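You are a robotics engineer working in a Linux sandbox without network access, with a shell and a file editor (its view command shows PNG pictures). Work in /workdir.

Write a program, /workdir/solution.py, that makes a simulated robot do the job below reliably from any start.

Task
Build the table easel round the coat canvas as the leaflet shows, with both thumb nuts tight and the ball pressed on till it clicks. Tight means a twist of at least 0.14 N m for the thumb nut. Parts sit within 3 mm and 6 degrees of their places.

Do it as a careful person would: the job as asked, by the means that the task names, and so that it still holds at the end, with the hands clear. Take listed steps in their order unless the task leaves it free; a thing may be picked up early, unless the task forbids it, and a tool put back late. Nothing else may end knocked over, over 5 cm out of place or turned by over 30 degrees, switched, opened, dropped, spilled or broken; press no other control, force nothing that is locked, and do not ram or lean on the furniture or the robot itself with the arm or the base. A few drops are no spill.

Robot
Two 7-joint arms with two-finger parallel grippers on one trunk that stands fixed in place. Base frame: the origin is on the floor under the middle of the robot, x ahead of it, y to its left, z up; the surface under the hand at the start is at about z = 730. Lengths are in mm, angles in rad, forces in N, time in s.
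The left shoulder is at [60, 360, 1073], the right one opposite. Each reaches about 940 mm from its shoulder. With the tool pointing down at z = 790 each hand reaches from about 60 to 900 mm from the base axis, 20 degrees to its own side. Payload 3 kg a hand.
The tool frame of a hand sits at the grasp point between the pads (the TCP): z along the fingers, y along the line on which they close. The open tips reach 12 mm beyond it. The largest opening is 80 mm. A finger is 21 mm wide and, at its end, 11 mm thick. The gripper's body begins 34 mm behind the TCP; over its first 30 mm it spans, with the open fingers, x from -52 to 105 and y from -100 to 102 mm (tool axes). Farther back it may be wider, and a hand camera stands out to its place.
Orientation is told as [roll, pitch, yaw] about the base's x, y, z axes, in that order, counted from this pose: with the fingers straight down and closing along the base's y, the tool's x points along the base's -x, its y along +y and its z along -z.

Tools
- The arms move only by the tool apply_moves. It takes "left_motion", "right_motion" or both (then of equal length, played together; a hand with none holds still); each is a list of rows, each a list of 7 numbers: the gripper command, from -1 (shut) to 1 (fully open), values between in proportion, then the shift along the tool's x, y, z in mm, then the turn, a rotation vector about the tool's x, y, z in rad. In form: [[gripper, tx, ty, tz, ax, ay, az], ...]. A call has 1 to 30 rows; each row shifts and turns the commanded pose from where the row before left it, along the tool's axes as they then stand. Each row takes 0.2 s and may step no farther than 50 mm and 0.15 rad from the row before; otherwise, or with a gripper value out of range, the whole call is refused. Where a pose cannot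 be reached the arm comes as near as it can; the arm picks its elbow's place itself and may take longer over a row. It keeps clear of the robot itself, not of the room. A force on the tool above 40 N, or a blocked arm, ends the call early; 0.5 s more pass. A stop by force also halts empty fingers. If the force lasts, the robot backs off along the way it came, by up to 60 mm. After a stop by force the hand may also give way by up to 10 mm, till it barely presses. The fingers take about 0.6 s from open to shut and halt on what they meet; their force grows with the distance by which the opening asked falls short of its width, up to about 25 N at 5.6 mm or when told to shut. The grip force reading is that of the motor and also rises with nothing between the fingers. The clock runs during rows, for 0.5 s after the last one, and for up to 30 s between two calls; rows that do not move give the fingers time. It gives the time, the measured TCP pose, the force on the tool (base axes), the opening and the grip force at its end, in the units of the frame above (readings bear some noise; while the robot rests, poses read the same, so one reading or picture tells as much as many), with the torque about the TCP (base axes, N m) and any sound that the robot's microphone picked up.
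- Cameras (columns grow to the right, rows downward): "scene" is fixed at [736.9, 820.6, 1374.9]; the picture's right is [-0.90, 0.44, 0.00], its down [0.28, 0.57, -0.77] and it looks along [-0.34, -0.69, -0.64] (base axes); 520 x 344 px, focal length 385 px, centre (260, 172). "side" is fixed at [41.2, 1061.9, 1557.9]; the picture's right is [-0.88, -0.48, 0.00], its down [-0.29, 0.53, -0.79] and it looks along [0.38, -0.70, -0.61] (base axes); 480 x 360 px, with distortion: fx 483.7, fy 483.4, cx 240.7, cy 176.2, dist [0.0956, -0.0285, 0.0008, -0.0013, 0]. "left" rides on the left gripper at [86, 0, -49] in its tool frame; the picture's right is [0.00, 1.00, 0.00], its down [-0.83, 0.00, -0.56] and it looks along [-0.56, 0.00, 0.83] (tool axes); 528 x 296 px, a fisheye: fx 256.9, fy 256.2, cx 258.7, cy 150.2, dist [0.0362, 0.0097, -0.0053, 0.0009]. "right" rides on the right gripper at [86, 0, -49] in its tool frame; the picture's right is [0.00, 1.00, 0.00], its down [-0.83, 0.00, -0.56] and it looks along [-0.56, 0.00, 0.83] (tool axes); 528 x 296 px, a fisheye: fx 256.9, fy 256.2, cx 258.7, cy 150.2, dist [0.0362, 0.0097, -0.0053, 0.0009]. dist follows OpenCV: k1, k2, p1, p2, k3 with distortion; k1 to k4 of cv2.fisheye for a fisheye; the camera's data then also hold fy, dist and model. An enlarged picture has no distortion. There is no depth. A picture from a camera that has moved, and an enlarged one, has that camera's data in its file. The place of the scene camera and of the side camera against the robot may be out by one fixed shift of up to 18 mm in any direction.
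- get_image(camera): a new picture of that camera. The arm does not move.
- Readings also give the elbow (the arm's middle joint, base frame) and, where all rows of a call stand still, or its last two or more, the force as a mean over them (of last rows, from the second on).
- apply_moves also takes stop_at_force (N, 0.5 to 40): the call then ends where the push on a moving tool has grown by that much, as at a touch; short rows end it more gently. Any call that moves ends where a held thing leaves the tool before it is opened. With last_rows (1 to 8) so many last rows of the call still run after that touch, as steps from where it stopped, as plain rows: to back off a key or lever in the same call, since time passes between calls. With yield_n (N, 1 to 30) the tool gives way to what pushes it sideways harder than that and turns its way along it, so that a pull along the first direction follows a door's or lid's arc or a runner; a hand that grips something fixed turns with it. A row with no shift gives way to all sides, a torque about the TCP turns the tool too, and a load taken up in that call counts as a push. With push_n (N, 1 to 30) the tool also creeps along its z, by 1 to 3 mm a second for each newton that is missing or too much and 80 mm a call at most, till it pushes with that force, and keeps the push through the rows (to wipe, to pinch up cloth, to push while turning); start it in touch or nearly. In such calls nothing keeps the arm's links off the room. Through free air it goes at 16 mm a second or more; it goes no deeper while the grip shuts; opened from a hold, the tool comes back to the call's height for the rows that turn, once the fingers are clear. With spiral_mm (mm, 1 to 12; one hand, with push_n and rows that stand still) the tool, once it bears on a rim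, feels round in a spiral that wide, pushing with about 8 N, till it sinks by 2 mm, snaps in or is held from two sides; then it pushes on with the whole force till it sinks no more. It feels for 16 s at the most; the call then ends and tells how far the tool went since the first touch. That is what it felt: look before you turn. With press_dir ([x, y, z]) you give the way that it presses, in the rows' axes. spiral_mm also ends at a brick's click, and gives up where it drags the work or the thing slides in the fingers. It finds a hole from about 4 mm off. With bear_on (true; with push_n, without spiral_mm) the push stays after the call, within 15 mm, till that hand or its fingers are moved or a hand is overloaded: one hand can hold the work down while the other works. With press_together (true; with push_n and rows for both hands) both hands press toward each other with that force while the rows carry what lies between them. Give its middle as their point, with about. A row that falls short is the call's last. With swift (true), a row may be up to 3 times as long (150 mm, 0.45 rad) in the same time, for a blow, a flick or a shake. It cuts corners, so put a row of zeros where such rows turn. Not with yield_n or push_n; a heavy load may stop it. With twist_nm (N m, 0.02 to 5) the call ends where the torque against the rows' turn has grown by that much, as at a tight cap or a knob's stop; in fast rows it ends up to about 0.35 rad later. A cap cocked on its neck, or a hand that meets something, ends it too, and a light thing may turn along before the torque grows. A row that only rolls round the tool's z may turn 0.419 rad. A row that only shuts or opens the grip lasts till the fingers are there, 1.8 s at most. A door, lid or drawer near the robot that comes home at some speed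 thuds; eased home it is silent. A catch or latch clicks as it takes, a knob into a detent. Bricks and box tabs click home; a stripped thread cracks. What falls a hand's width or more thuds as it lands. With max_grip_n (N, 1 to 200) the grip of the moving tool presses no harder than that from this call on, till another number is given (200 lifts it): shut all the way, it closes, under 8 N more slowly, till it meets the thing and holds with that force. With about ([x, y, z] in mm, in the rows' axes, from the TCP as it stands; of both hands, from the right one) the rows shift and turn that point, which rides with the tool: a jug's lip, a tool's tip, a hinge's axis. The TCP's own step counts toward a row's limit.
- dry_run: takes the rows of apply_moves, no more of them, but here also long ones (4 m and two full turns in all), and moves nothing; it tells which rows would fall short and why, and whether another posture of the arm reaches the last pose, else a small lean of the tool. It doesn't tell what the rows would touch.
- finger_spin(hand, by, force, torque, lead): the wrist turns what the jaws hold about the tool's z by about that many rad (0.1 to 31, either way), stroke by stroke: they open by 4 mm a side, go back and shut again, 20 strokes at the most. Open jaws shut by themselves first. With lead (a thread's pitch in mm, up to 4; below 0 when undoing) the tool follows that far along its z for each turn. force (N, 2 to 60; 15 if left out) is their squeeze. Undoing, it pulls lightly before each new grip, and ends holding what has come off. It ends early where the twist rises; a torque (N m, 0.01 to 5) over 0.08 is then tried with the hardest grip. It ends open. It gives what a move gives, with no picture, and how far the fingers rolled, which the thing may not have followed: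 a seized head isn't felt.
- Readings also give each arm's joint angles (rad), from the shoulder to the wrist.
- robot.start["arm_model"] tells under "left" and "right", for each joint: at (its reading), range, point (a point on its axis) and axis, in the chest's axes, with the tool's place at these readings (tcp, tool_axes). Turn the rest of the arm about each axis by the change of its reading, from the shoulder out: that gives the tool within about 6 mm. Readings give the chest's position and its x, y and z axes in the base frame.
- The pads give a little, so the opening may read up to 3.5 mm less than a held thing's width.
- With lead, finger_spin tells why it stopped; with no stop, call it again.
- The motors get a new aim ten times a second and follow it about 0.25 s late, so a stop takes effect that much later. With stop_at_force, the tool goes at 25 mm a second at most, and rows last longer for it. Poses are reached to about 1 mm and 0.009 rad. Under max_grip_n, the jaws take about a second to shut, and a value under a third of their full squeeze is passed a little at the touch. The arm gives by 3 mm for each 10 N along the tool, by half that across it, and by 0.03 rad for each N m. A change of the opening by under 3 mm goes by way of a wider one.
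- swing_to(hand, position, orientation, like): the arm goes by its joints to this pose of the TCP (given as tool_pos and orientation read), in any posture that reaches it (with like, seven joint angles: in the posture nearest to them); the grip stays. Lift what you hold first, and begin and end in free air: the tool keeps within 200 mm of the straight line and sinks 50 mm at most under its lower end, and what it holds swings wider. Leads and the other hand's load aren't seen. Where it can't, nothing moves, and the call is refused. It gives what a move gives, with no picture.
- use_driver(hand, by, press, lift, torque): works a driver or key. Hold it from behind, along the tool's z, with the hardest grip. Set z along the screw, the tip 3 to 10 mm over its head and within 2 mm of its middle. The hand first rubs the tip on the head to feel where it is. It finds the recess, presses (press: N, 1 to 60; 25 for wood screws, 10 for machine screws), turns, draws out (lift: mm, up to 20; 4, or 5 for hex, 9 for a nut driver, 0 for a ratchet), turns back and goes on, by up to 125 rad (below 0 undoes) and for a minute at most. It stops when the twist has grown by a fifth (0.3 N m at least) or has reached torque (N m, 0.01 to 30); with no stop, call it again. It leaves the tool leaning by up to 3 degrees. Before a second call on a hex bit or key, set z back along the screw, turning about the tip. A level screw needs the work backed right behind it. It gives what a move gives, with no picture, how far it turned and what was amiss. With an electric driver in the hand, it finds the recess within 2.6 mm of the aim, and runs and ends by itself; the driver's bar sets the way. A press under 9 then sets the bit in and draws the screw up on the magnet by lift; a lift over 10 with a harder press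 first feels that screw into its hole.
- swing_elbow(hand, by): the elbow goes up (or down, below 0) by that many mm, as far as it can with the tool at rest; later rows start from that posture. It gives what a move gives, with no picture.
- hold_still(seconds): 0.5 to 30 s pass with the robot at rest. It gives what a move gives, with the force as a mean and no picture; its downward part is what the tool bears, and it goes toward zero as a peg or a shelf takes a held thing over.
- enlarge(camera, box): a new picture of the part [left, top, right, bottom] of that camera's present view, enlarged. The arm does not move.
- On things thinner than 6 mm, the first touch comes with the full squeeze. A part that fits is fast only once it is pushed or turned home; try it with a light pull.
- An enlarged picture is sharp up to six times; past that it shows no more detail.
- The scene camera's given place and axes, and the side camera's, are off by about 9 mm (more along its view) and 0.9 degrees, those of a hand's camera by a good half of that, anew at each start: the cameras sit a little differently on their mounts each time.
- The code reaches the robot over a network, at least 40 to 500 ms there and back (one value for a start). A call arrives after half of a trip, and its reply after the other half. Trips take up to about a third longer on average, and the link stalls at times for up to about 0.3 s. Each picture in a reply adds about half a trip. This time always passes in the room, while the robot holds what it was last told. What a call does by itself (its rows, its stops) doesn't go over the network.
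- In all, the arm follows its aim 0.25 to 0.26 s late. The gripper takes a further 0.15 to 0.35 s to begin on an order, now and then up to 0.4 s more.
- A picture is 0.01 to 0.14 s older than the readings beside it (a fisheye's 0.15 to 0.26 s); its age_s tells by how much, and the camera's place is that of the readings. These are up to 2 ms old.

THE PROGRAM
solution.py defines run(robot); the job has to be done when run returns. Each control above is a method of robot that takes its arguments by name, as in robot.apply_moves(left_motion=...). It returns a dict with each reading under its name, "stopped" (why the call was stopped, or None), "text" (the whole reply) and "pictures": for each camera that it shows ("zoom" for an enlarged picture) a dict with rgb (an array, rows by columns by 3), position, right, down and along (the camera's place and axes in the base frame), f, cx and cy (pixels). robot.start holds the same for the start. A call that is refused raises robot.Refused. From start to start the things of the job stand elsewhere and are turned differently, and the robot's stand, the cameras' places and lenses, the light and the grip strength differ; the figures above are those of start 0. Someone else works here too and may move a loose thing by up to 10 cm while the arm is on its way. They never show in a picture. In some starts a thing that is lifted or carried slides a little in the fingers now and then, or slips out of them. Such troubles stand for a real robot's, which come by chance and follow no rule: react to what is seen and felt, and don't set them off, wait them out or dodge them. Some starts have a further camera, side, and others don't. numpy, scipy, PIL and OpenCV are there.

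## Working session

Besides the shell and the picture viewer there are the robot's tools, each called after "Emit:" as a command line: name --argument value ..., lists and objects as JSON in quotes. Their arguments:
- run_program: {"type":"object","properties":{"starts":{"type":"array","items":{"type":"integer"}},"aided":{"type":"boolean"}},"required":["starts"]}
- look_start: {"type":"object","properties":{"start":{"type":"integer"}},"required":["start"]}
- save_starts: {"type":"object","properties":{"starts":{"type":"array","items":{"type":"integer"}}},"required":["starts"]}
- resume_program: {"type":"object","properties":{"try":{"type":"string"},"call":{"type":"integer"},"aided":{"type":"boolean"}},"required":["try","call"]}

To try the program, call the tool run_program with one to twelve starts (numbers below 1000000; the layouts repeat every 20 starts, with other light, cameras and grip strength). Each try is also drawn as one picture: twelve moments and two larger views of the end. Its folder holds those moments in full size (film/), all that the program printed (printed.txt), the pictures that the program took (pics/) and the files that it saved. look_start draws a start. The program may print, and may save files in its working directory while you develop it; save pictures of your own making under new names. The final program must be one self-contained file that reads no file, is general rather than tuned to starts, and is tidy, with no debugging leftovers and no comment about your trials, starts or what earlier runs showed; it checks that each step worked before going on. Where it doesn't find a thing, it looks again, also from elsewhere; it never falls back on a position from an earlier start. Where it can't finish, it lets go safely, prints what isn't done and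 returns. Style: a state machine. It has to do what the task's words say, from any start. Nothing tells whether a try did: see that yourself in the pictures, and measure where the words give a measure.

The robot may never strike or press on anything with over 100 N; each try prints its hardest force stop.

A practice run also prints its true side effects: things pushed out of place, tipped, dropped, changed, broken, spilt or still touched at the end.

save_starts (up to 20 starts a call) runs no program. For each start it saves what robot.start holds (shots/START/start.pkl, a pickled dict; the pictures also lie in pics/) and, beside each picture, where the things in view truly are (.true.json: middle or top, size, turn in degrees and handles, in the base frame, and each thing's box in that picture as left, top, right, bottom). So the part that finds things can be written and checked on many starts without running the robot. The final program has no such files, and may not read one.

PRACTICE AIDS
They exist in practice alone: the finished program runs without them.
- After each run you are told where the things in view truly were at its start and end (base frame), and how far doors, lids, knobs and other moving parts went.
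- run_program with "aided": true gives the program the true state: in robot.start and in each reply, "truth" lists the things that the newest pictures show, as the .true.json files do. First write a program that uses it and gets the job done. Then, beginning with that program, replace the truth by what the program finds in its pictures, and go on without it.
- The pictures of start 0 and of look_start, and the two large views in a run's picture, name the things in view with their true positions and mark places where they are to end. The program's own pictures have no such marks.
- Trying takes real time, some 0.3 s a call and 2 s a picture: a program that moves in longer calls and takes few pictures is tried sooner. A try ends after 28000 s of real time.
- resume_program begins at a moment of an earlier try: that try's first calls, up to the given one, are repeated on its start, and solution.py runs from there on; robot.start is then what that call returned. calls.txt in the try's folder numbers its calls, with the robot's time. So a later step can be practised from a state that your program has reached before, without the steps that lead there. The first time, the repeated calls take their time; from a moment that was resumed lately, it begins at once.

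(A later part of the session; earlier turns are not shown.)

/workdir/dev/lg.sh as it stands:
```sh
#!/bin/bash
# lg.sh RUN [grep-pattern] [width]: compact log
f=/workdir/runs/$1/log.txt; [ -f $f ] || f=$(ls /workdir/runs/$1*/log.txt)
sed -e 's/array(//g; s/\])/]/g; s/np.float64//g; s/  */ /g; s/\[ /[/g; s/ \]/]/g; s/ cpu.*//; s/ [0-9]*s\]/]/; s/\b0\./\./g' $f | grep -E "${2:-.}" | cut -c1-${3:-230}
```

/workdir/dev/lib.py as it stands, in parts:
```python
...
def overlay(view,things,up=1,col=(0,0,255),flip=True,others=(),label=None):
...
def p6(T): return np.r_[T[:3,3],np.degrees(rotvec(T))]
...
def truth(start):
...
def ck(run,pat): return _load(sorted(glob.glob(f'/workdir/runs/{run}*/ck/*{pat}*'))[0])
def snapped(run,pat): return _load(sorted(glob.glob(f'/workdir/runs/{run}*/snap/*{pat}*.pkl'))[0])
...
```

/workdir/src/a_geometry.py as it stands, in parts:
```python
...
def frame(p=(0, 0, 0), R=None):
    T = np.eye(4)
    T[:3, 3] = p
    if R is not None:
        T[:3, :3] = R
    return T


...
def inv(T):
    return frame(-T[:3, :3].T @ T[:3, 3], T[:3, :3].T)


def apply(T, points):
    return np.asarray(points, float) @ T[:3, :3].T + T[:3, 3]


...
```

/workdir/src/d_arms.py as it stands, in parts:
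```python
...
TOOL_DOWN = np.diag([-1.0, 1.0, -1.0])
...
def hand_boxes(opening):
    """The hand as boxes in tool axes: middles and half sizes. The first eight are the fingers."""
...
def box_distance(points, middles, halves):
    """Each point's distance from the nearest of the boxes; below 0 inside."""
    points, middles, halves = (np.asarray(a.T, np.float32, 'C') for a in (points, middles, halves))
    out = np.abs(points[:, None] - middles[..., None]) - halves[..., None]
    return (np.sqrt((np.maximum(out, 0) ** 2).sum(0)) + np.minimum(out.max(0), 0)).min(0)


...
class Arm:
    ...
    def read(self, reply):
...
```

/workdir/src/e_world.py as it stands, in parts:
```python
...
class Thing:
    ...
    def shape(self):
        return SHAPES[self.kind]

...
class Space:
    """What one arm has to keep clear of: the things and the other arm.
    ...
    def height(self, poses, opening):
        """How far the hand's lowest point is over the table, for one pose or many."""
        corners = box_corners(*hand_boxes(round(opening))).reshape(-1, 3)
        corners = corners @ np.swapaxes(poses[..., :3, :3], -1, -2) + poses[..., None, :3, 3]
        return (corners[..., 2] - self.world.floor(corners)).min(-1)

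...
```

```bash
cd /workdir && dev/lg.sh 031_start11 "TROUBLE|caught|fed|pressed|stroke|confirm|locate|route|pushed|reach|put|hindr|errand|== .*(FIND|INSERT|SCREW|PUSH)" 190 | grep -v "stroke None" | head -150
```

```text
[110] errands []
[110] == right_upright FIND
[124] route direct .18 z [-.02 -.98 -.17] x [.14 -.17 .98] 24 0
[141] == right_upright INSERT
[143] fed 15.64 1 [.18 .08 .] aside [. . .] F [-.09 -1. -.82]
[144] fed 3.12 1 [.17 .1 .] aside [.13 .06 .] F [-.34 .4 .96]
[145] fed -.3 1 [.23 .25 .] aside [.13 .06 .] F [.38 -.4 7.32]
[149] confirm [-.15 -.46 -.17 -.35 -.17 .05]
[155] locate [-.09 -.11 -.08 -.01 1.56 1.51] .91 503
[155] == left_upright FIND
[172] route direct .19 z [. -1. -.] x [.14 . .99] 24 0
[191] == left_upright INSERT
[193] fed 15.96 1 [-.14 .21 .] aside [. . .] F [.75 -.8 -1.01]
[194] fed 4.16 1 [. .05 .] aside [-.1 .15 .] F [1.13 -.6 -.14]
[195] caught .12 1 [.5 .03 .] aside [-.1 .15 .] F [-.3 .1 .67]
[199] confirm [.18 .55 -.56 .14 .14 .19]
[205] locate [.39 .24 -.64 -.24 .15 .19] .88 491
[205] == right_peg FIND
[224] route direct .44 z [.21 -.46 -.86] x [.97 .19 .14] 22.7 1
[246] == right_peg INSERT
[248] caught 15.25 1 [-.38 . .] aside [. . .] F [.44 .71 -.21]
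[249] fed 5.33 1 [-.57 -.15 .] aside [-.26 . .] F [.35 -1.02 .94]
[253] confirm [-.3 -.28 5.07 -1.05 .24 -.75]
[259] locate [-.05 .04 4.84 .11 -1.94 -.07] .9 174
[259] == right_peg PUSH
[261] reach right .45 [2.36 .63 54.76 17. -129.1 7.93] [.53 -.21 -.82]
[267] pushed True [1.36 1.35 -1.59 .03 .04 .11] [-1.6 .3 .7] False
[282] locate [.02 .01 -.28 -.43 -1.84 -.19] .9 177
[282] == left_peg FIND
[293] hindrance 30.0 canvas
[293] == left_peg FIND
[309] route stopover .9 z [. . -1.] x [-.48 -.88 .] 32 0
[314] put [.28 .24 -.14 -.11 . -.18]
[316] == left_peg FIND
[331] route stopover 2.15 z [. -. -1.] x [-. -1. .] 55 0
[336] put [.23 .14 .16 -.06 -.23 .22]
[338] == left_peg FIND
[353] route direct .61 z [.5 .22 -.84] x [.87 -.14 .48] 22.7 0
[370] == left_peg INSERT
[372] fed 14.61 1 [.45 -.44 .] aside [. . .] F [-2.72 1.29 -.18]
[373] fed 3.45 1 [.72 -.57 .] aside [.32 -.31 .] F [.07 -.1 .22]
[374] caught -.68 1 [1.52 .07 .] aside [.32 -.31 .] F [.05 .01 .31]
[378] confirm [1.18 -.01 -.39 -1.03 .34 .31]
[384] locate [.01 -.07 -.3 -.46 -1.18 -.04] .89 156
[384] == ledge FIND
[402] route direct .32 z [-.13 -.34 -.93] x [-.05 .94 -.34] 61 1
[417] == ledge INSERT
[420] caught 96.11 1 [.42 .55 .] aside [. . .] F [.63 .9 .5]
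[422] caught 94.94 2 [-.02 -.79 .] aside [-.33 .3 .] F [1.26 -.8 1.09]
[424] caught 95.95 3 [.98 -1.45 .] aside [.06 -.63 .] F [.06 .1 .31]
[426] caught 96.09 4 [1.1 -.48 .] aside [.47 .62 .] F [.62 -.7 -.11]
[428] caught 95.24 5 [-.76 -1.05 .] aside [-.89 -.16 .] F [.09 -.3 .82]
[430] caught 96.04 6 [1.31 -1.56 .] aside [.85 -.54 .] F [-1.11 -.5 1.46]
[432] fed 92.6 7 [.45 .59 .] aside [-.29 1.06 .] F [.11 .9 -.08]
[434] caught 95.96 1 [.27 .57 .] aside [. . .] F [.1 . .01]
[436] caught 95.85 2 [-.01 .16 .] aside [-.33 .3 .] F [-.11 -.2 .79]
[438] caught 95.87 3 [1.45 .01 .] aside [.06 -.63 .] F [.74 -.2 1.22]
[439] TROUBLE the left arm did not get there: it fell short
[440] route direct 1.48 z [-.12 -.34 -.93] x [-.04 .94 -.34] 61 0
[454] == ledge INSERT
[457] caught 95.28 1 [.58 -1.28 .] aside [. . .] F [. .7 .]
[459] fed 92.63 2 [-.22 -.48 .] aside [-.44 .41 .] F [.17 .5 -.48]
[461] fed 93.74 1 [.34 .08 .] aside [. . .] F [.13 -.3 -.18]
[462] fed 53.57 1 [.94 -.27 .] aside [. . .] F [.62 .1 -.11]
[466] confirm [.31 .49 52.43 .37 -.12 .05]
[472] locate [.32 .11 -.08 .3 -2.75 -.18] .9 762
[472] == head_rail FIND
[490] route direct .0 z [-.14 -. -.99] x [-. 1. -.] 36 0
[509] == head_rail INSERT
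[511] fed 24.22 1 [-.49 .3 .] aside [. . .] F [-1.19 . -.87]
[513] fed 25.36 1 [-.11 .21 .] aside [. . .] F [-1.36 .5 -.39]
[514] fed 5.21 1 [-.49 1.45 .] aside [. . .] F [-.37 -.3 -.25]
[515] caught .26 1 [.21 .86 .] aside [. . .] F [-.88 -1.1 .48]
[519] confirm [.04 .7 -.29 .19 .13 -.26]
[525] locate [-.09 .37 -.21 .14 -.22 -.32] .9 575
[525] == right_thumb_nut FIND
[544] route direct .1 z [.03 -. -1.] x [-1. -.01 -.03] 33.4 0
[569] == right_thumb_nut INSERT
[571] fed 6.38 1 [-.14 -.11 .] aside [. . .] F [.24 1.6 .54]
[572] pressed ((6.405133626045881), [.03, -.21, .]) [1.43 .98 1.41]
[576] confirm [-.87 -.18 6.25 .12 .74 .24]
[578] == right_thumb_nut SCREW
[578] stroke plan left 2.25 11 [-.04 .1 -.99] [-.17 -.13 -.98] [.48 .87 -.01 1.05 -.06 1.31 1.28]
[645] stroke stopped in row 5 (left hand): the torque grew by the amount asked; the commanded pose is now the measured one (.5, .46) F [-.6 . -.1] [.3 -.3 -.2] M [. .01 .] [.07 . -.03] 22.0
[649] stroke stopped in row 9 (left hand): the torque grew by the amount asked; the commanded pose is now the measured one (.42, .24) F [.2 .9 .8] [. .2 1.2] M [.03 .02 .01] [.02 -.06 .11] 2
[666] TROUBLE the right arm did not get there: it fell short
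[677] == right_thumb_nut FIND
[694] route direct .08 z [-.09 -.17 -.98] x [-.28 .95 -.13] 33.4 0
[710] == right_thumb_nut INSERT
[712] caught 14.03 1 [-.23 .61 .] aside [. . .] F [-.17 .9 1.09]
[714] caught 13.96 2 [-.71 -.02 .] aside [-.44 .41 .] F [-.73 .29 .8]
[716] caught 14.02 3 [-.3 -.81 .] aside [.07 -.85 .] F [.52 .41 1.29]
[718] caught 14.2 4 [.26 .6 .] aside [.63 .82 .] F [.09 -.2 .11]
[720] caught 14.23 5 [-.95 -.22 .] aside [-1.18 -.21 .] F [-.51 .19 .03]
[722] caught 13.97 6 [1.43 -.79 .] aside [1.13 -.72 .] F [.05 .4 1.02]
[724] caught 13.92 7 [-.32 1.69 .] aside [-.38 1.42 .] F [-.04 -.5 .3]
[726] caught 13.84 8 [-.86 -2.32 .] aside [-.73 -1.41 .] F [.06 .7 .92]
[728] caught 13.91 9 [1.72 .12 .] aside [1.59 .58 .] F [.72 .31 .61]
[730] caught 13.73 10 [-1.6 .87 .] aside [-1.66 .69 .] F [.73 .71 -.91]
[732] caught 14.03 11 [.42 -1.9 .] aside [.8 -1.72 .] F [-.05 .1 1.]
[734] caught 14.0 12 [.98 1.91 .] aside [.59 1.9 .] F [-.05 .5 .3]
[736] caught 13.85 13 [-1.48 -1.33 .] aside [-1.8 -1.04 .] F [.77 .61 .92]
[738] caught 13.74 14 [2.66 -.27 .] aside [2.11 -.46 .] F [-.37 -.1 1.16]
[739] TROUBLE the right thumb nut does not find its way in
[740] route direct .17 z [-. .13 -.99] x [-.72 -.68 -.09] 33.4 0
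[757] TROUBLE the right arm did not get there: it fell short
[757] route direct .22 z [.05 -.01 -1.] x [-1. .02 -.05] 33.4 0
[781] == right_thumb_nut INSERT
[783] caught 14.14 1 [.27 .02 .] aside [. . .] F [.51 -.1 1.39]
[785] caught 14.12 2 [-.07 .39 .] aside [-.55 .51 .] F [.66 .71 1.01]
[787] caught 14.08 3 [.33 -1.91 .] aside [.09 -1.06 .] F [.71 .1 .]
[789] caught 14.06 4 [1.05 .51 .] aside [.79 1.03 .] F [-.23 .4 .88]
[791] caught 13.98 5 [-1.53 -.6 .] aside [-1.48 -.26 .] F [.18 .5 1.54]
[793] caught 14.07 6 [.49 -1.18 .] aside [1.42 -.9 .] F [-.44 -. .24]
[795] caught 14.02 7 [-1.25 2.1 .] aside [-.48 1.77 .] F [-.46 .5 .34]
[797] caught 14.13 8 [-1.34 -1.73 .] aside [-.91 -1.76 .] F [.27 -.3 .24]
[799] caught 13.88 9 [1.81 .59 .] aside [1.99 .73 .] F [.56 -.3 .99]
[801] caught 14.05 10 [-1.85 .77 .] aside [-2.08 .86 .] F [.08 .3 1.53]
[803] caught 13.78 11 [1.14 -2.41 .] aside [1.01 -2.15 .] F [-.54 -.6 .93]
[805] caught 14.06 12 [.23 2.2 .] aside [.74 2.37 .] F [.22 .1 1.25]
[807] caught 14.12 13 [-2.76 -1.04 .] aside [-2.25 -1.3 .] F [.18 -.9 .23]
[809] caught 14.08 14 [2.5 -.1 .] aside [2.64 -.58 .] F [-.02 .6 .1]
[810] TROUBLE the right thumb nut does not find its way in
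```

```bash
cd /workdir && dev/lg.sh 031_start14 "." 220 | sed -n '/right_peg FIND/,$p' | head -50; ls runs/031_start14/snap | tail
```

```text
[209] == right_peg FIND
[219] lay flat peg .54 .34 (.92, .92)
[219] part [515.05 -1.65 744.82 13. -90.43 29.79] plan direct right 3.38 4.3 grip [-8.94 . 39. . 100. .] z [.15 .08 -.98] 19.7
[219] == right_peg PICK
[223] last look [.01 .13 .04 .05 -. -.] .94 78
[225] TROUBLE the fingers met something on their way
[225] == right_peg RECOVER
[226] == right_peg FIND
[232] lay flat peg .71 .28 (.93, .94)
[232] part [514.75 -1.27 744.74 10.56 -91.09 33.13] plan direct left 4.05 4.64 grip [11.87 . 39. -. -110. -.] z [.3 .16 -.94] 19.7
[232] == right_peg PICK
[239] last look [.06 .04 .02 .03 -.06 -.] .58 64
[241] TROUBLE the fingers met something on their way
[241] == right_peg RECOVER
[242] == right_peg FIND
[250] lay flat peg 1.17 .46 (.94, .95)
[250] part [514.61 -1.61 744.81 7.45 -91.58 34.84] plan direct left 3.22 4.7 grip [-8.94 . 39. . 100. .] z [.15 .08 -.98] 19.7
[250] == right_peg PICK
[257] last look [.14 .02 .02 .17 -.1 -.] .65 78
[259] TROUBLE the fingers met something on their way
[259] == right_peg RECOVER
[260] == right_peg FIND
[268] lay flat peg 1.17 .6 (.94, .95)
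[268] part [514.52 -1.72 744.96 22.24 -87.83 19.79] plan direct right 3.25 4.67 grip [8.94 . 39. -. -100. -.] z [.15 .08 -.98] 19.7
[268] == right_peg PICK
[273] last look [-.03 .32 -.05 .22 -.02 .] .92 65
[275] TROUBLE the fingers met something on their way
[275] == right_peg RECOVER
[276] == right_peg FIND
[282] lay flat peg .37 .23 (.94, .94)
[282] part [514.64 -.98 744.76 17.47 -89.29 25.21] plan direct left 2.69 5.35 grip [-10.94 . 25. . 120. .] z [.44 .23 -.87] 19.7
[282] == right_peg PICK
[289] last look [.57 .21 .67 .28 -.08 -.] .77 74
[291] TROUBLE the fingers met something on their way
[291] == right_peg RECOVER
0223_pick.jpg
0223_pick.pkl
0239_pick.jpg
0239_pick.pkl
0257_pick.jpg
0257_pick.pkl
0273_pick.jpg
0273_pick.pkl
0289_pick.jpg
0289_pick.pkl
```

```bash
cd /workdir && grep -E "^(22[3-6]|24[01]|25[89]|27[45]|29[01]) " runs/031_start14/replies.txt | sed -E 's/([0-9]\.[0-9]{3})[0-9]+/\1/g; s/(left|right)_(joint angles|moment|grip_force|orientation): [^|]*\| //g' | cut -c1-620; python3 - <<'EOF'
import cv2
a=cv2.imread('/workdir/runs/031_start14/snap/0223_pick.jpg'); print(a.shape); cv2.imwrite('/workdir/view/a.png',a)
EOF
```

```text
223 enlarge {'camera': 'right', 'box': [192, 78, 318, 204]} 4.01 times; it has an f, cx and cy of its own
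224 apply_moves {'right_motion': '10 rows', 'stop_at_force': 5} clock: 402.0 | left_tool_pos: [339.8, 449.8, 1149.7] | left_ft_force: [0.5, 0.0, -0.2] | left_opening: 24.4 | right_tool_pos: [478.8, -19.6, 765.4] | right_ft_force: [-1.1, 0.0, -0.1] | right_opening: 19.5 | right joints allow a turn about the tool's z of: [5.76, -1.571]
225 apply_moves {'right_motion': '5 rows', 'stop_at_force': 5} clock: 403.9 | left_tool_pos: [339.8, 449.8, 1149.7] | left_ft_force: [0.4, 0.0, 0.1] | left_opening: 24.4 | right_tool_pos: [480.2, -19.6, 757.8] | right_ft_force: [-0.6, 0.2, 0.8] | right_opening: 19.5 | right joints allow a turn about the tool's z of: [5.934, -1.571] | stopped in row 5 (right hand): the force on the tool changed by as much as was asked; the commanded pose now lies on the row's line, as far along as the tool got
226 apply_moves {'right_motion': '8 rows'} clock: 406.3 | left_tool_pos: [339.9, 449.9, 1149.6] | left_ft_force: [-0.1, -0.7, -0.1] | left_opening: 24.4 | right_tool_pos: [472.1, -25.0, 816.5] | right_ft_force: [0.8, -0.5, -0.5] | right_opening: 19.5 | right joints allow a turn about the tool's z of: [5.76, -1.571]
240 apply_moves {'left_motion': '10 rows', 'stop_at_force': 5} clock: 434.3 | left_tool_pos: [476.0, -20.9, 768.0] | left_ft_force: [0.0, 0.1, -0.5] | left_opening: 20.2 | right_tool_pos: [340.4, -450.0, 1150.0] | right_ft_force: [-0.7, 0.3, 0.1] | right_opening: 19.5 | left joints allow a turn about the tool's z of: [5.76, -1.396]
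241 apply_moves {'left_motion': '5 rows', 'stop_at_force': 5} clock: 436.0 | left_tool_pos: [479.1, -19.5, 760.1] | left_ft_force: [-0.2, 0.2, 0.4] | left_opening: 20.1 | right_tool_pos: [340.4, -450.0, 1150.0] | right_ft_force: [-0.2, -0.1, -0.9] | right_opening: 19.5 | left joints allow a turn about the tool's z of: [5.76, -1.396] | stopped in row 5 (left hand): the force on the tool changed by as much as was asked; the commanded pose now lies on the row's line, as far along as the tool got
258 apply_moves {'left_motion': '10 rows', 'stop_at_force': 5} clock: 470.7 | left_tool_pos: [478.6, -20.8, 765.7] | left_ft_force: [0.0, -0.9, -0.3] | left_opening: 20.2 | right_tool_pos: [340.3, -449.3, 1149.9] | right_ft_force: [-0.8, 0.3, 0.1] | right_opening: 19.5 | left joints allow a turn about the tool's z of: [2.443, -4.538]
259 apply_moves {'left_motion': '5 rows', 'stop_at_force': 5} clock: 472.4 | left_tool_pos: [479.7, -20.2, 758.0] | left_ft_force: [0.9, 0.0, -0.7] | left_opening: 20.2 | right_tool_pos: [340.4, -449.2, 1149.9] | right_ft_force: [-0.6, -0.2, 0.1] | right_opening: 19.5 | left joints allow a turn about the tool's z of: [2.443, -4.538] | stopped in row 5 (left hand): the force on the tool changed by as much as was asked; the commanded pose now lies on the row's line, as far along as the tool got
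274 apply_moves {'right_motion': '10 rows', 'stop_at_force': 5} clock: 503.1 | left_tool_pos: [340.1, 449.9, 1149.9] | left_ft_force: [0.3, 0.2, -0.6] | left_opening: 20.2 | right_tool_pos: [477.9, -21.4, 765.7] | right_ft_force: [-0.8, 0.0, 0.8] | right_opening: 19.5 | right joints allow a turn about the tool's z of: [2.618, -4.712]
275 apply_moves {'right_motion': '5 rows', 'stop_at_force': 5} clock: 504.8 | left_tool_pos: [340.1, 449.9, 1149.9] | left_ft_force: [-1.1, 0.3, -0.7] | left_opening: 20.2 | right_tool_pos: [478.9, -20.4, 757.8] | right_ft_force: [0.2, -0.2, 0.3] | right_opening: 19.5 | right joints allow a turn about the tool's z of: [2.618, -4.712] | stopped in row 5 (right hand): the force on the tool changed by as much as was asked; the commanded pose now lies on the row's line, as far along as the tool got
290 apply_moves {'left_motion': '10 rows', 'stop_at_force': 5} clock: 534.4 | left_tool_pos: [487.0, -15.1, 767.2] | left_ft_force: [1.1, -0.4, 0.4] | left_opening: 20.2 | right_tool_pos: [340.0, -449.5, 1150.0] | right_ft_force: [0.0, 0.2, -0.4] | right_opening: 19.5 | left joints allow a turn about the tool's z of: [2.793, -4.363]
291 apply_moves {'left_motion': '5 rows', 'stop_at_force': 5} clock: 536.1 | left_tool_pos: [490.2, -13.6, 762.2] | left_ft_force: [-0.9, 1.1, 1.1] | left_opening: 20.1 | right_tool_pos: [340.0, -449.5, 1150.1] | right_ft_force: [0.3, -1.2, -0.5] | right_opening: 19.5 | left joints allow a turn about the tool's z of: [2.793, -4.363] | stopped in row 5 (left hand): the force on the tool changed by as much as was asked; the commanded pose now lies on the row's line, as far along as the tool got
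(528, 1584, 3)
```

View /workdir/view/a.png

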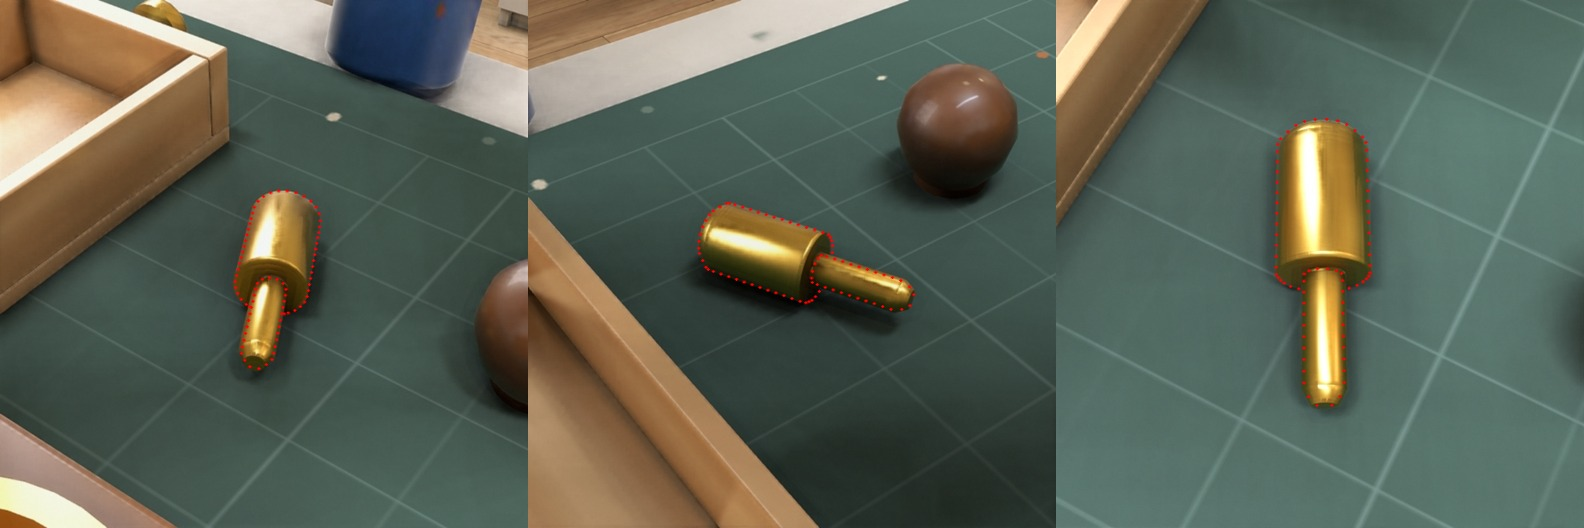

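```bash
cd /workdir && cat > /tmp/t.py <<'EOF'
exec(open('/workdir/dev/lib.py').read())
import re,ast
def val(l,k): 
    m=re.search(k+r': (\[[^\]]*\]|[-\d.]+)',l); return np.array(ast.literal_eval(m.group(1))) if m else None
b=ck('031_start14','0219')
dr=[t for t in b.world.things if t.kind=='drawer'][0]
print(p6(dr.pose),dr.centre,[ (t['centre'],t.get('turn'),t.get('size')) for t in truth(14) if t['name']=='pencil drawer'])
for l in open('runs/031_start14/replies.txt'):
    if l.split()[0] in('225','241','259','275','291'):
        s='left' if 'left_motion' in l else 'right'
        T=frame(val(l,s+'_tool_pos'),Rotation.from_euler('xyz',val(l,s+'_orientation')).as_matrix()@TOOL_DOWN); o=float(val(l,s+'_opening'))
        P=apply(inv(T)@dr.pose,dr.shape.cloud); d=box_distance(P,*hand_boxes(round(o)))
        print(s,d.min(),P[d.argmin()],dr.shape.cloud[d.argmin()],o,Space(b.world,b.rig.arms[0]).height(T,o))
views,th=snapped('031_start14','0223')
cv2.imwrite('view/a.png',np.hstack([overlay(v,[(dr.shape,dr.pose)]) for v in views]))
EOF
python3 /tmp/t.py; sed -n 1,151p src/b_parts.py
```

```text
[458.61 -75.55 738.01  -0.22   0.03  -0.02] [510.86 -75.52 748.98] [([513.0, -75.0, 749.0], None, [56.0, 134.0, 22.0])]
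right 2.589999 [-13.07  24.33  -4.39] [20.61 28.   22.  ] 19.5 5.831060441271234
left 1.9075922 [ 12.23 -24.79  -4.23] [20.61 28.   22.  ] 20.1 6.950105749331556
left 1.7478544 [-12.24  24.1   -4.06] [20.61 28.   22.  ] 20.2 6.014601779332224
right 0.9399655 [ 11.39 -24.31  -4.09] [20.61 28.   22.  ] 19.5 5.831060441271234
left 5.3291483 [-13.19  30.97  -4.84] [33.49 28.   22.  ] 20.1 8.198021411669401
# ---------------------------------------------------------------------------
# The kit. Each part's axes are those of the built easel: x to its back, z up.
# ---------------------------------------------------------------------------

DECK = 36.0                                            # top of the box over the mat
SOCKETS = frame((29.3, 0, 60.3), rot(8 * DEG * Y))     # between the two mouths; the easel leans back
POST_Y = 50.0
RING = (-49.8, -62.0)
CLIP_X, CLIP_Y = -56.5, (-6.0, 40.0)
SLOT_Z = (8.0, 31.0)
MAT_HALF, MAT_THICKNESS = np.array([170.0, 350.0]), 8.0
TABLE = np.array([(-210.0, -915.0), (490.0, 435.0)])   # its corners, from the middle of the mat
PAGE = turn(30 * DEG * Y)                              # how the leaflet leans
PEG_HOLE, SHOULDER, STUD_TOP = 35.7, 138.0, 166.0      # over an upright's foot
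PEG_PIN = 17.5


def make_box():
    s = Shape(4.0).block((-77.5, 77.5), (-90, 90), (0, DECK), base=False)
    s.add(Shape(3.0).block((-16, 16), (-75, 75), (-25, 0), base=False), SOCKETS)
    s.step = 2.5
    s.rectangle(-77.5, (-29, 29), SLOT_Z)
    s.lathe([(21.2, DECK), (21.2, DECK + 6.5)], (*RING, 0))
    s.circle((*RING, DECK + 6.5), 17.3).circle((*RING, DECK + 6.5), 21.2)
    for y, side in itertools.product(CLIP_Y, (-1, 1)):
        across, (middle, inner, lip, outer) = (y - 4, y + 4), CLIP_X + side * np.array([0, 6, 8.5, 11.8])
        s.block((middle, outer), across, (DECK, DECK + 7), edges='')
        s.block((inner, outer), across, (DECK, DECK + 13), edges='')
        s.block((lip, outer), across, (DECK, DECK + 16), edges='').rectangle((lip, outer), across, DECK + 16)
        for edge in across:
            s.line((outer, edge, DECK), (outer, edge, DECK + 16))
    return s.done()


def make_upright():
    s = Shape().block((-7, 7), (-7, 7), (1.5, SHOULDER), base=False)
    s.block((-5.5, 5.5), (-5.5, 5.5), (0, 1.5), edges='').rectangle((-5.5, 5.5), (-5.5, 5.5), 0)
    s.step = 1.5
    s.lathe([(2.55, SHOULDER), (2.55, STUD_TOP - 1), (1.6, STUD_TOP)])
    return s.circle((-7, 0, PEG_HOLE), 2.8, X).circle((7, 0, PEG_HOLE), 2.8, X).done()


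def make_ledge():
    s = Shape().block((-38, 13), (-72, 72), (0, 12)).block((-38, -32.3), (-72, 72), (12, 16.7), base=False)
    s.block((-12.8, -8.5), (-38, 38), (12, 16.7), base=False)
    for y in (-POST_Y, POST_Y):
        s.rectangle((-7.5, 7.5), (y - 7.5, y + 7.5), 12)
    return s.done()


def make_rail():
    s = Shape().block((-13, 13), (-65, 65), (0, 18)).rectangle((-5.5, 5.5), (-9.5, 9.5), 18)
    return s.circle((0, -POST_Y, 18), 3.5).circle((0, POST_Y, 18), 3.5).done()


def make_mast():
    s = Shape().block((-5, 5), (-9, 9), (0, 88), edges='z').lathe([(3.5, 88), (3.5, 96.5), (2.2, 98)])
    return s.rectangle((-3.5, 3.5), (-7.5, 7.5), 0).rectangle((-4, 4), (-8, 8), 88).done()


def make_clamp():
    s = Shape(2.0).block((-37, 11), (-22, 22), (0, 16)).block((-37, -33), (-22, 22), (-6, 0))
    return s.rectangle((-5.5, 5.5), (-9.5, 9.5), 16).done()


def make_drawer():
    s = Shape().block((0, 118.5), (-28, 28), (0, 3), edges='')
    for x, y in (((0, 6), (-28, 28)), ((113, 118.5), (-28, 28)), ((0, 118.5), (-28, -24)), ((0, 118.5), (24, 28))):
        s.block(x, y, (0, 22), edges='')
    s.rectangle((0, 118.5), (-28, 28), 0).rectangle((0, 118.5), (-28, 28), 22).rectangle((6, 113), (-24, 24), 22)
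    for x, y in itertools.product((0, 118.5), (-28, 28)):
        s.line((x, y, 0), (x, y, 22))
    s.step = 1.5
    s.lathe([(3.3, 0), (3.3, 7)], (0, 0, 11), -X)
    return s.lathe([(5, 6.5), (6.1, 7.6), (6.1, 12.8), (4.8, 14)], (0, 0, 11), -X).done()


def make_peg():
    s = Shape(1.5).lathe([(1.5, 0), (2.6, 1.9), (2.6, PEG_PIN)])
    return s.lathe([(6, PEG_PIN), (6.35, PEG_PIN + 0.4), (6.35, 37.2), (4.8, 39)]).done()


def make_nut():
    s = Shape(1.5).lathe([(6.4, 0), (7, 0.6), (7, 3.8)]).lathe([(10.6, 3.8), (11.7, 4.9), (11.7, 12.9), (10.6, 14)])
    return s.circle((0, 0, 14), 3.3).circle((0, 0, 0), 3.3).done()


def make_ball():
    a = np.radians(np.arange(-56, 89, 16))
    s = Shape(1.5).lathe(np.column_stack([11.9 * np.cos(a), 11.8 + 11.9 * np.sin(a)]))
    return s.lathe([(7.5, 0), (7.5, 3)]).circle((0, 0, 0), 3.7).done()


def make_pot():
    s = Shape(2.0).lathe([(16.5, 0), (17.05, 27.8)]).lathe([(17.4, 27.8), (17.4, 30)])
    return s.circle((0, 0, 30), 15.7).circle((0, 0, 30), 17.4).done()


def make_brush():
    s = Shape(2.0).lathe([(2.8, -60), (4.5, -42), (5, -25), (5, 20), (3.8, 40)], axis=Y)
    return s.lathe([(3.8, 40), (3.6, 48), (0.6, 60)], axis=Y).done()


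def make_canvas():
    return Shape(5.0).block((-8, 8), (-50, 50), (0, 150)).done()


def make_mat():
    """The work mat with its grey rests; the origin is the middle of its top."""
    (x, y), s = MAT_HALF, Shape(8.0)
    s.rectangle((-x, x), (-y, y), 0)
    for side in (-1, 1):
        s.block((-x, x), (side * y - side, side * y), (-MAT_THICKNESS, 0), edges='')
        s.block((side * x - side, side * x), (-y, y), (-MAT_THICKNESS, 0), edges='')
    s.step = 4.0
    s.block((-16, 6), (-313, -229), (0, 20), base=False)
    for y in (-140, -170):
        s.block((101, 137), (y - 4, y + 4), (0, 7), base=False)
    for x in (117.5, 142.5):
        s.block((x - 4, x + 4), (-310, -240), (0, 16), base=False)
    for x, y in (*itertools.product((-125, -73), (202, 290)), (135, 210), (135, 270), (53, -205), (53, -251)):
        s.block((x - 12, x + 12), (y - 4, y + 4), (0, 8), edges='')
    for x, y in itertools.product((43.5, 62.5), (-205, -251)):
        s.block((x - 2.5, x + 2.5), (y - 4, y + 4), (8, 15), edges='')
    return s.lathe([(3, 0), (3, 8)], (-74, -299, 0)).done()


def make_leaflet():
    """The leaflet on its stand; the origin is on the table, under the middle of its lower edge."""
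    page = Shape(10.0).block((0, 4), (-210, 210), (6, 306), edges='').rectangle(0, (-210, 210), (6, 306))
    for z in (14.5, 102, 189, 276.5):
        page.line((0, -201, z), (0, 201, z))
    for y, z in ((-201.5, 14.5), (-121, 102), (-40.3, 14.5), (40.3, 102), (121, 14.5), (201.5, 14.5)):
        page.line((0, y, z), (0, y, 276.5))
    page.step = 3.0
    page.rectangle(0, (-158, -83), (23, 85))
    return Shape().add(page, PAGE).block((0, 190), (-210, 210), (0, 4), edges='').done(9.0)


def make_room():
    """The walls and the shelf round the table, in the mat's axes."""
    s = Shape().block((TABLE[1][0], TABLE[1][0] + 1), (TABLE[0][1], TABLE[1][1]), (0, 700), edges='')
    s.block((-400, TABLE[1][0]), (TABLE[0][1] - 1, TABLE[0][1]), (0, 700), edges='')
    return s.block((80, TABLE[1][0]), (TABLE[1][1] + 10, TABLE[1][1] + 200), (0, 700), edges='').done(30.0)


SHAPES = {'mat': make_mat(), 'leaflet': make_leaflet(), 'room': make_room(),
          'box': make_box(), 'upright': make_upright(), 'ledge': make_ledge(), 'rail': make_rail(),
          'mast': make_mast(), 'clamp': make_clamp(), 'drawer': make_drawer(), 'peg': make_peg(),
          'nut': make_nut(), 'ball': make_ball(), 'pot': make_pot(), 'brush': make_brush(),
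          'canvas': make_canvas()}
```

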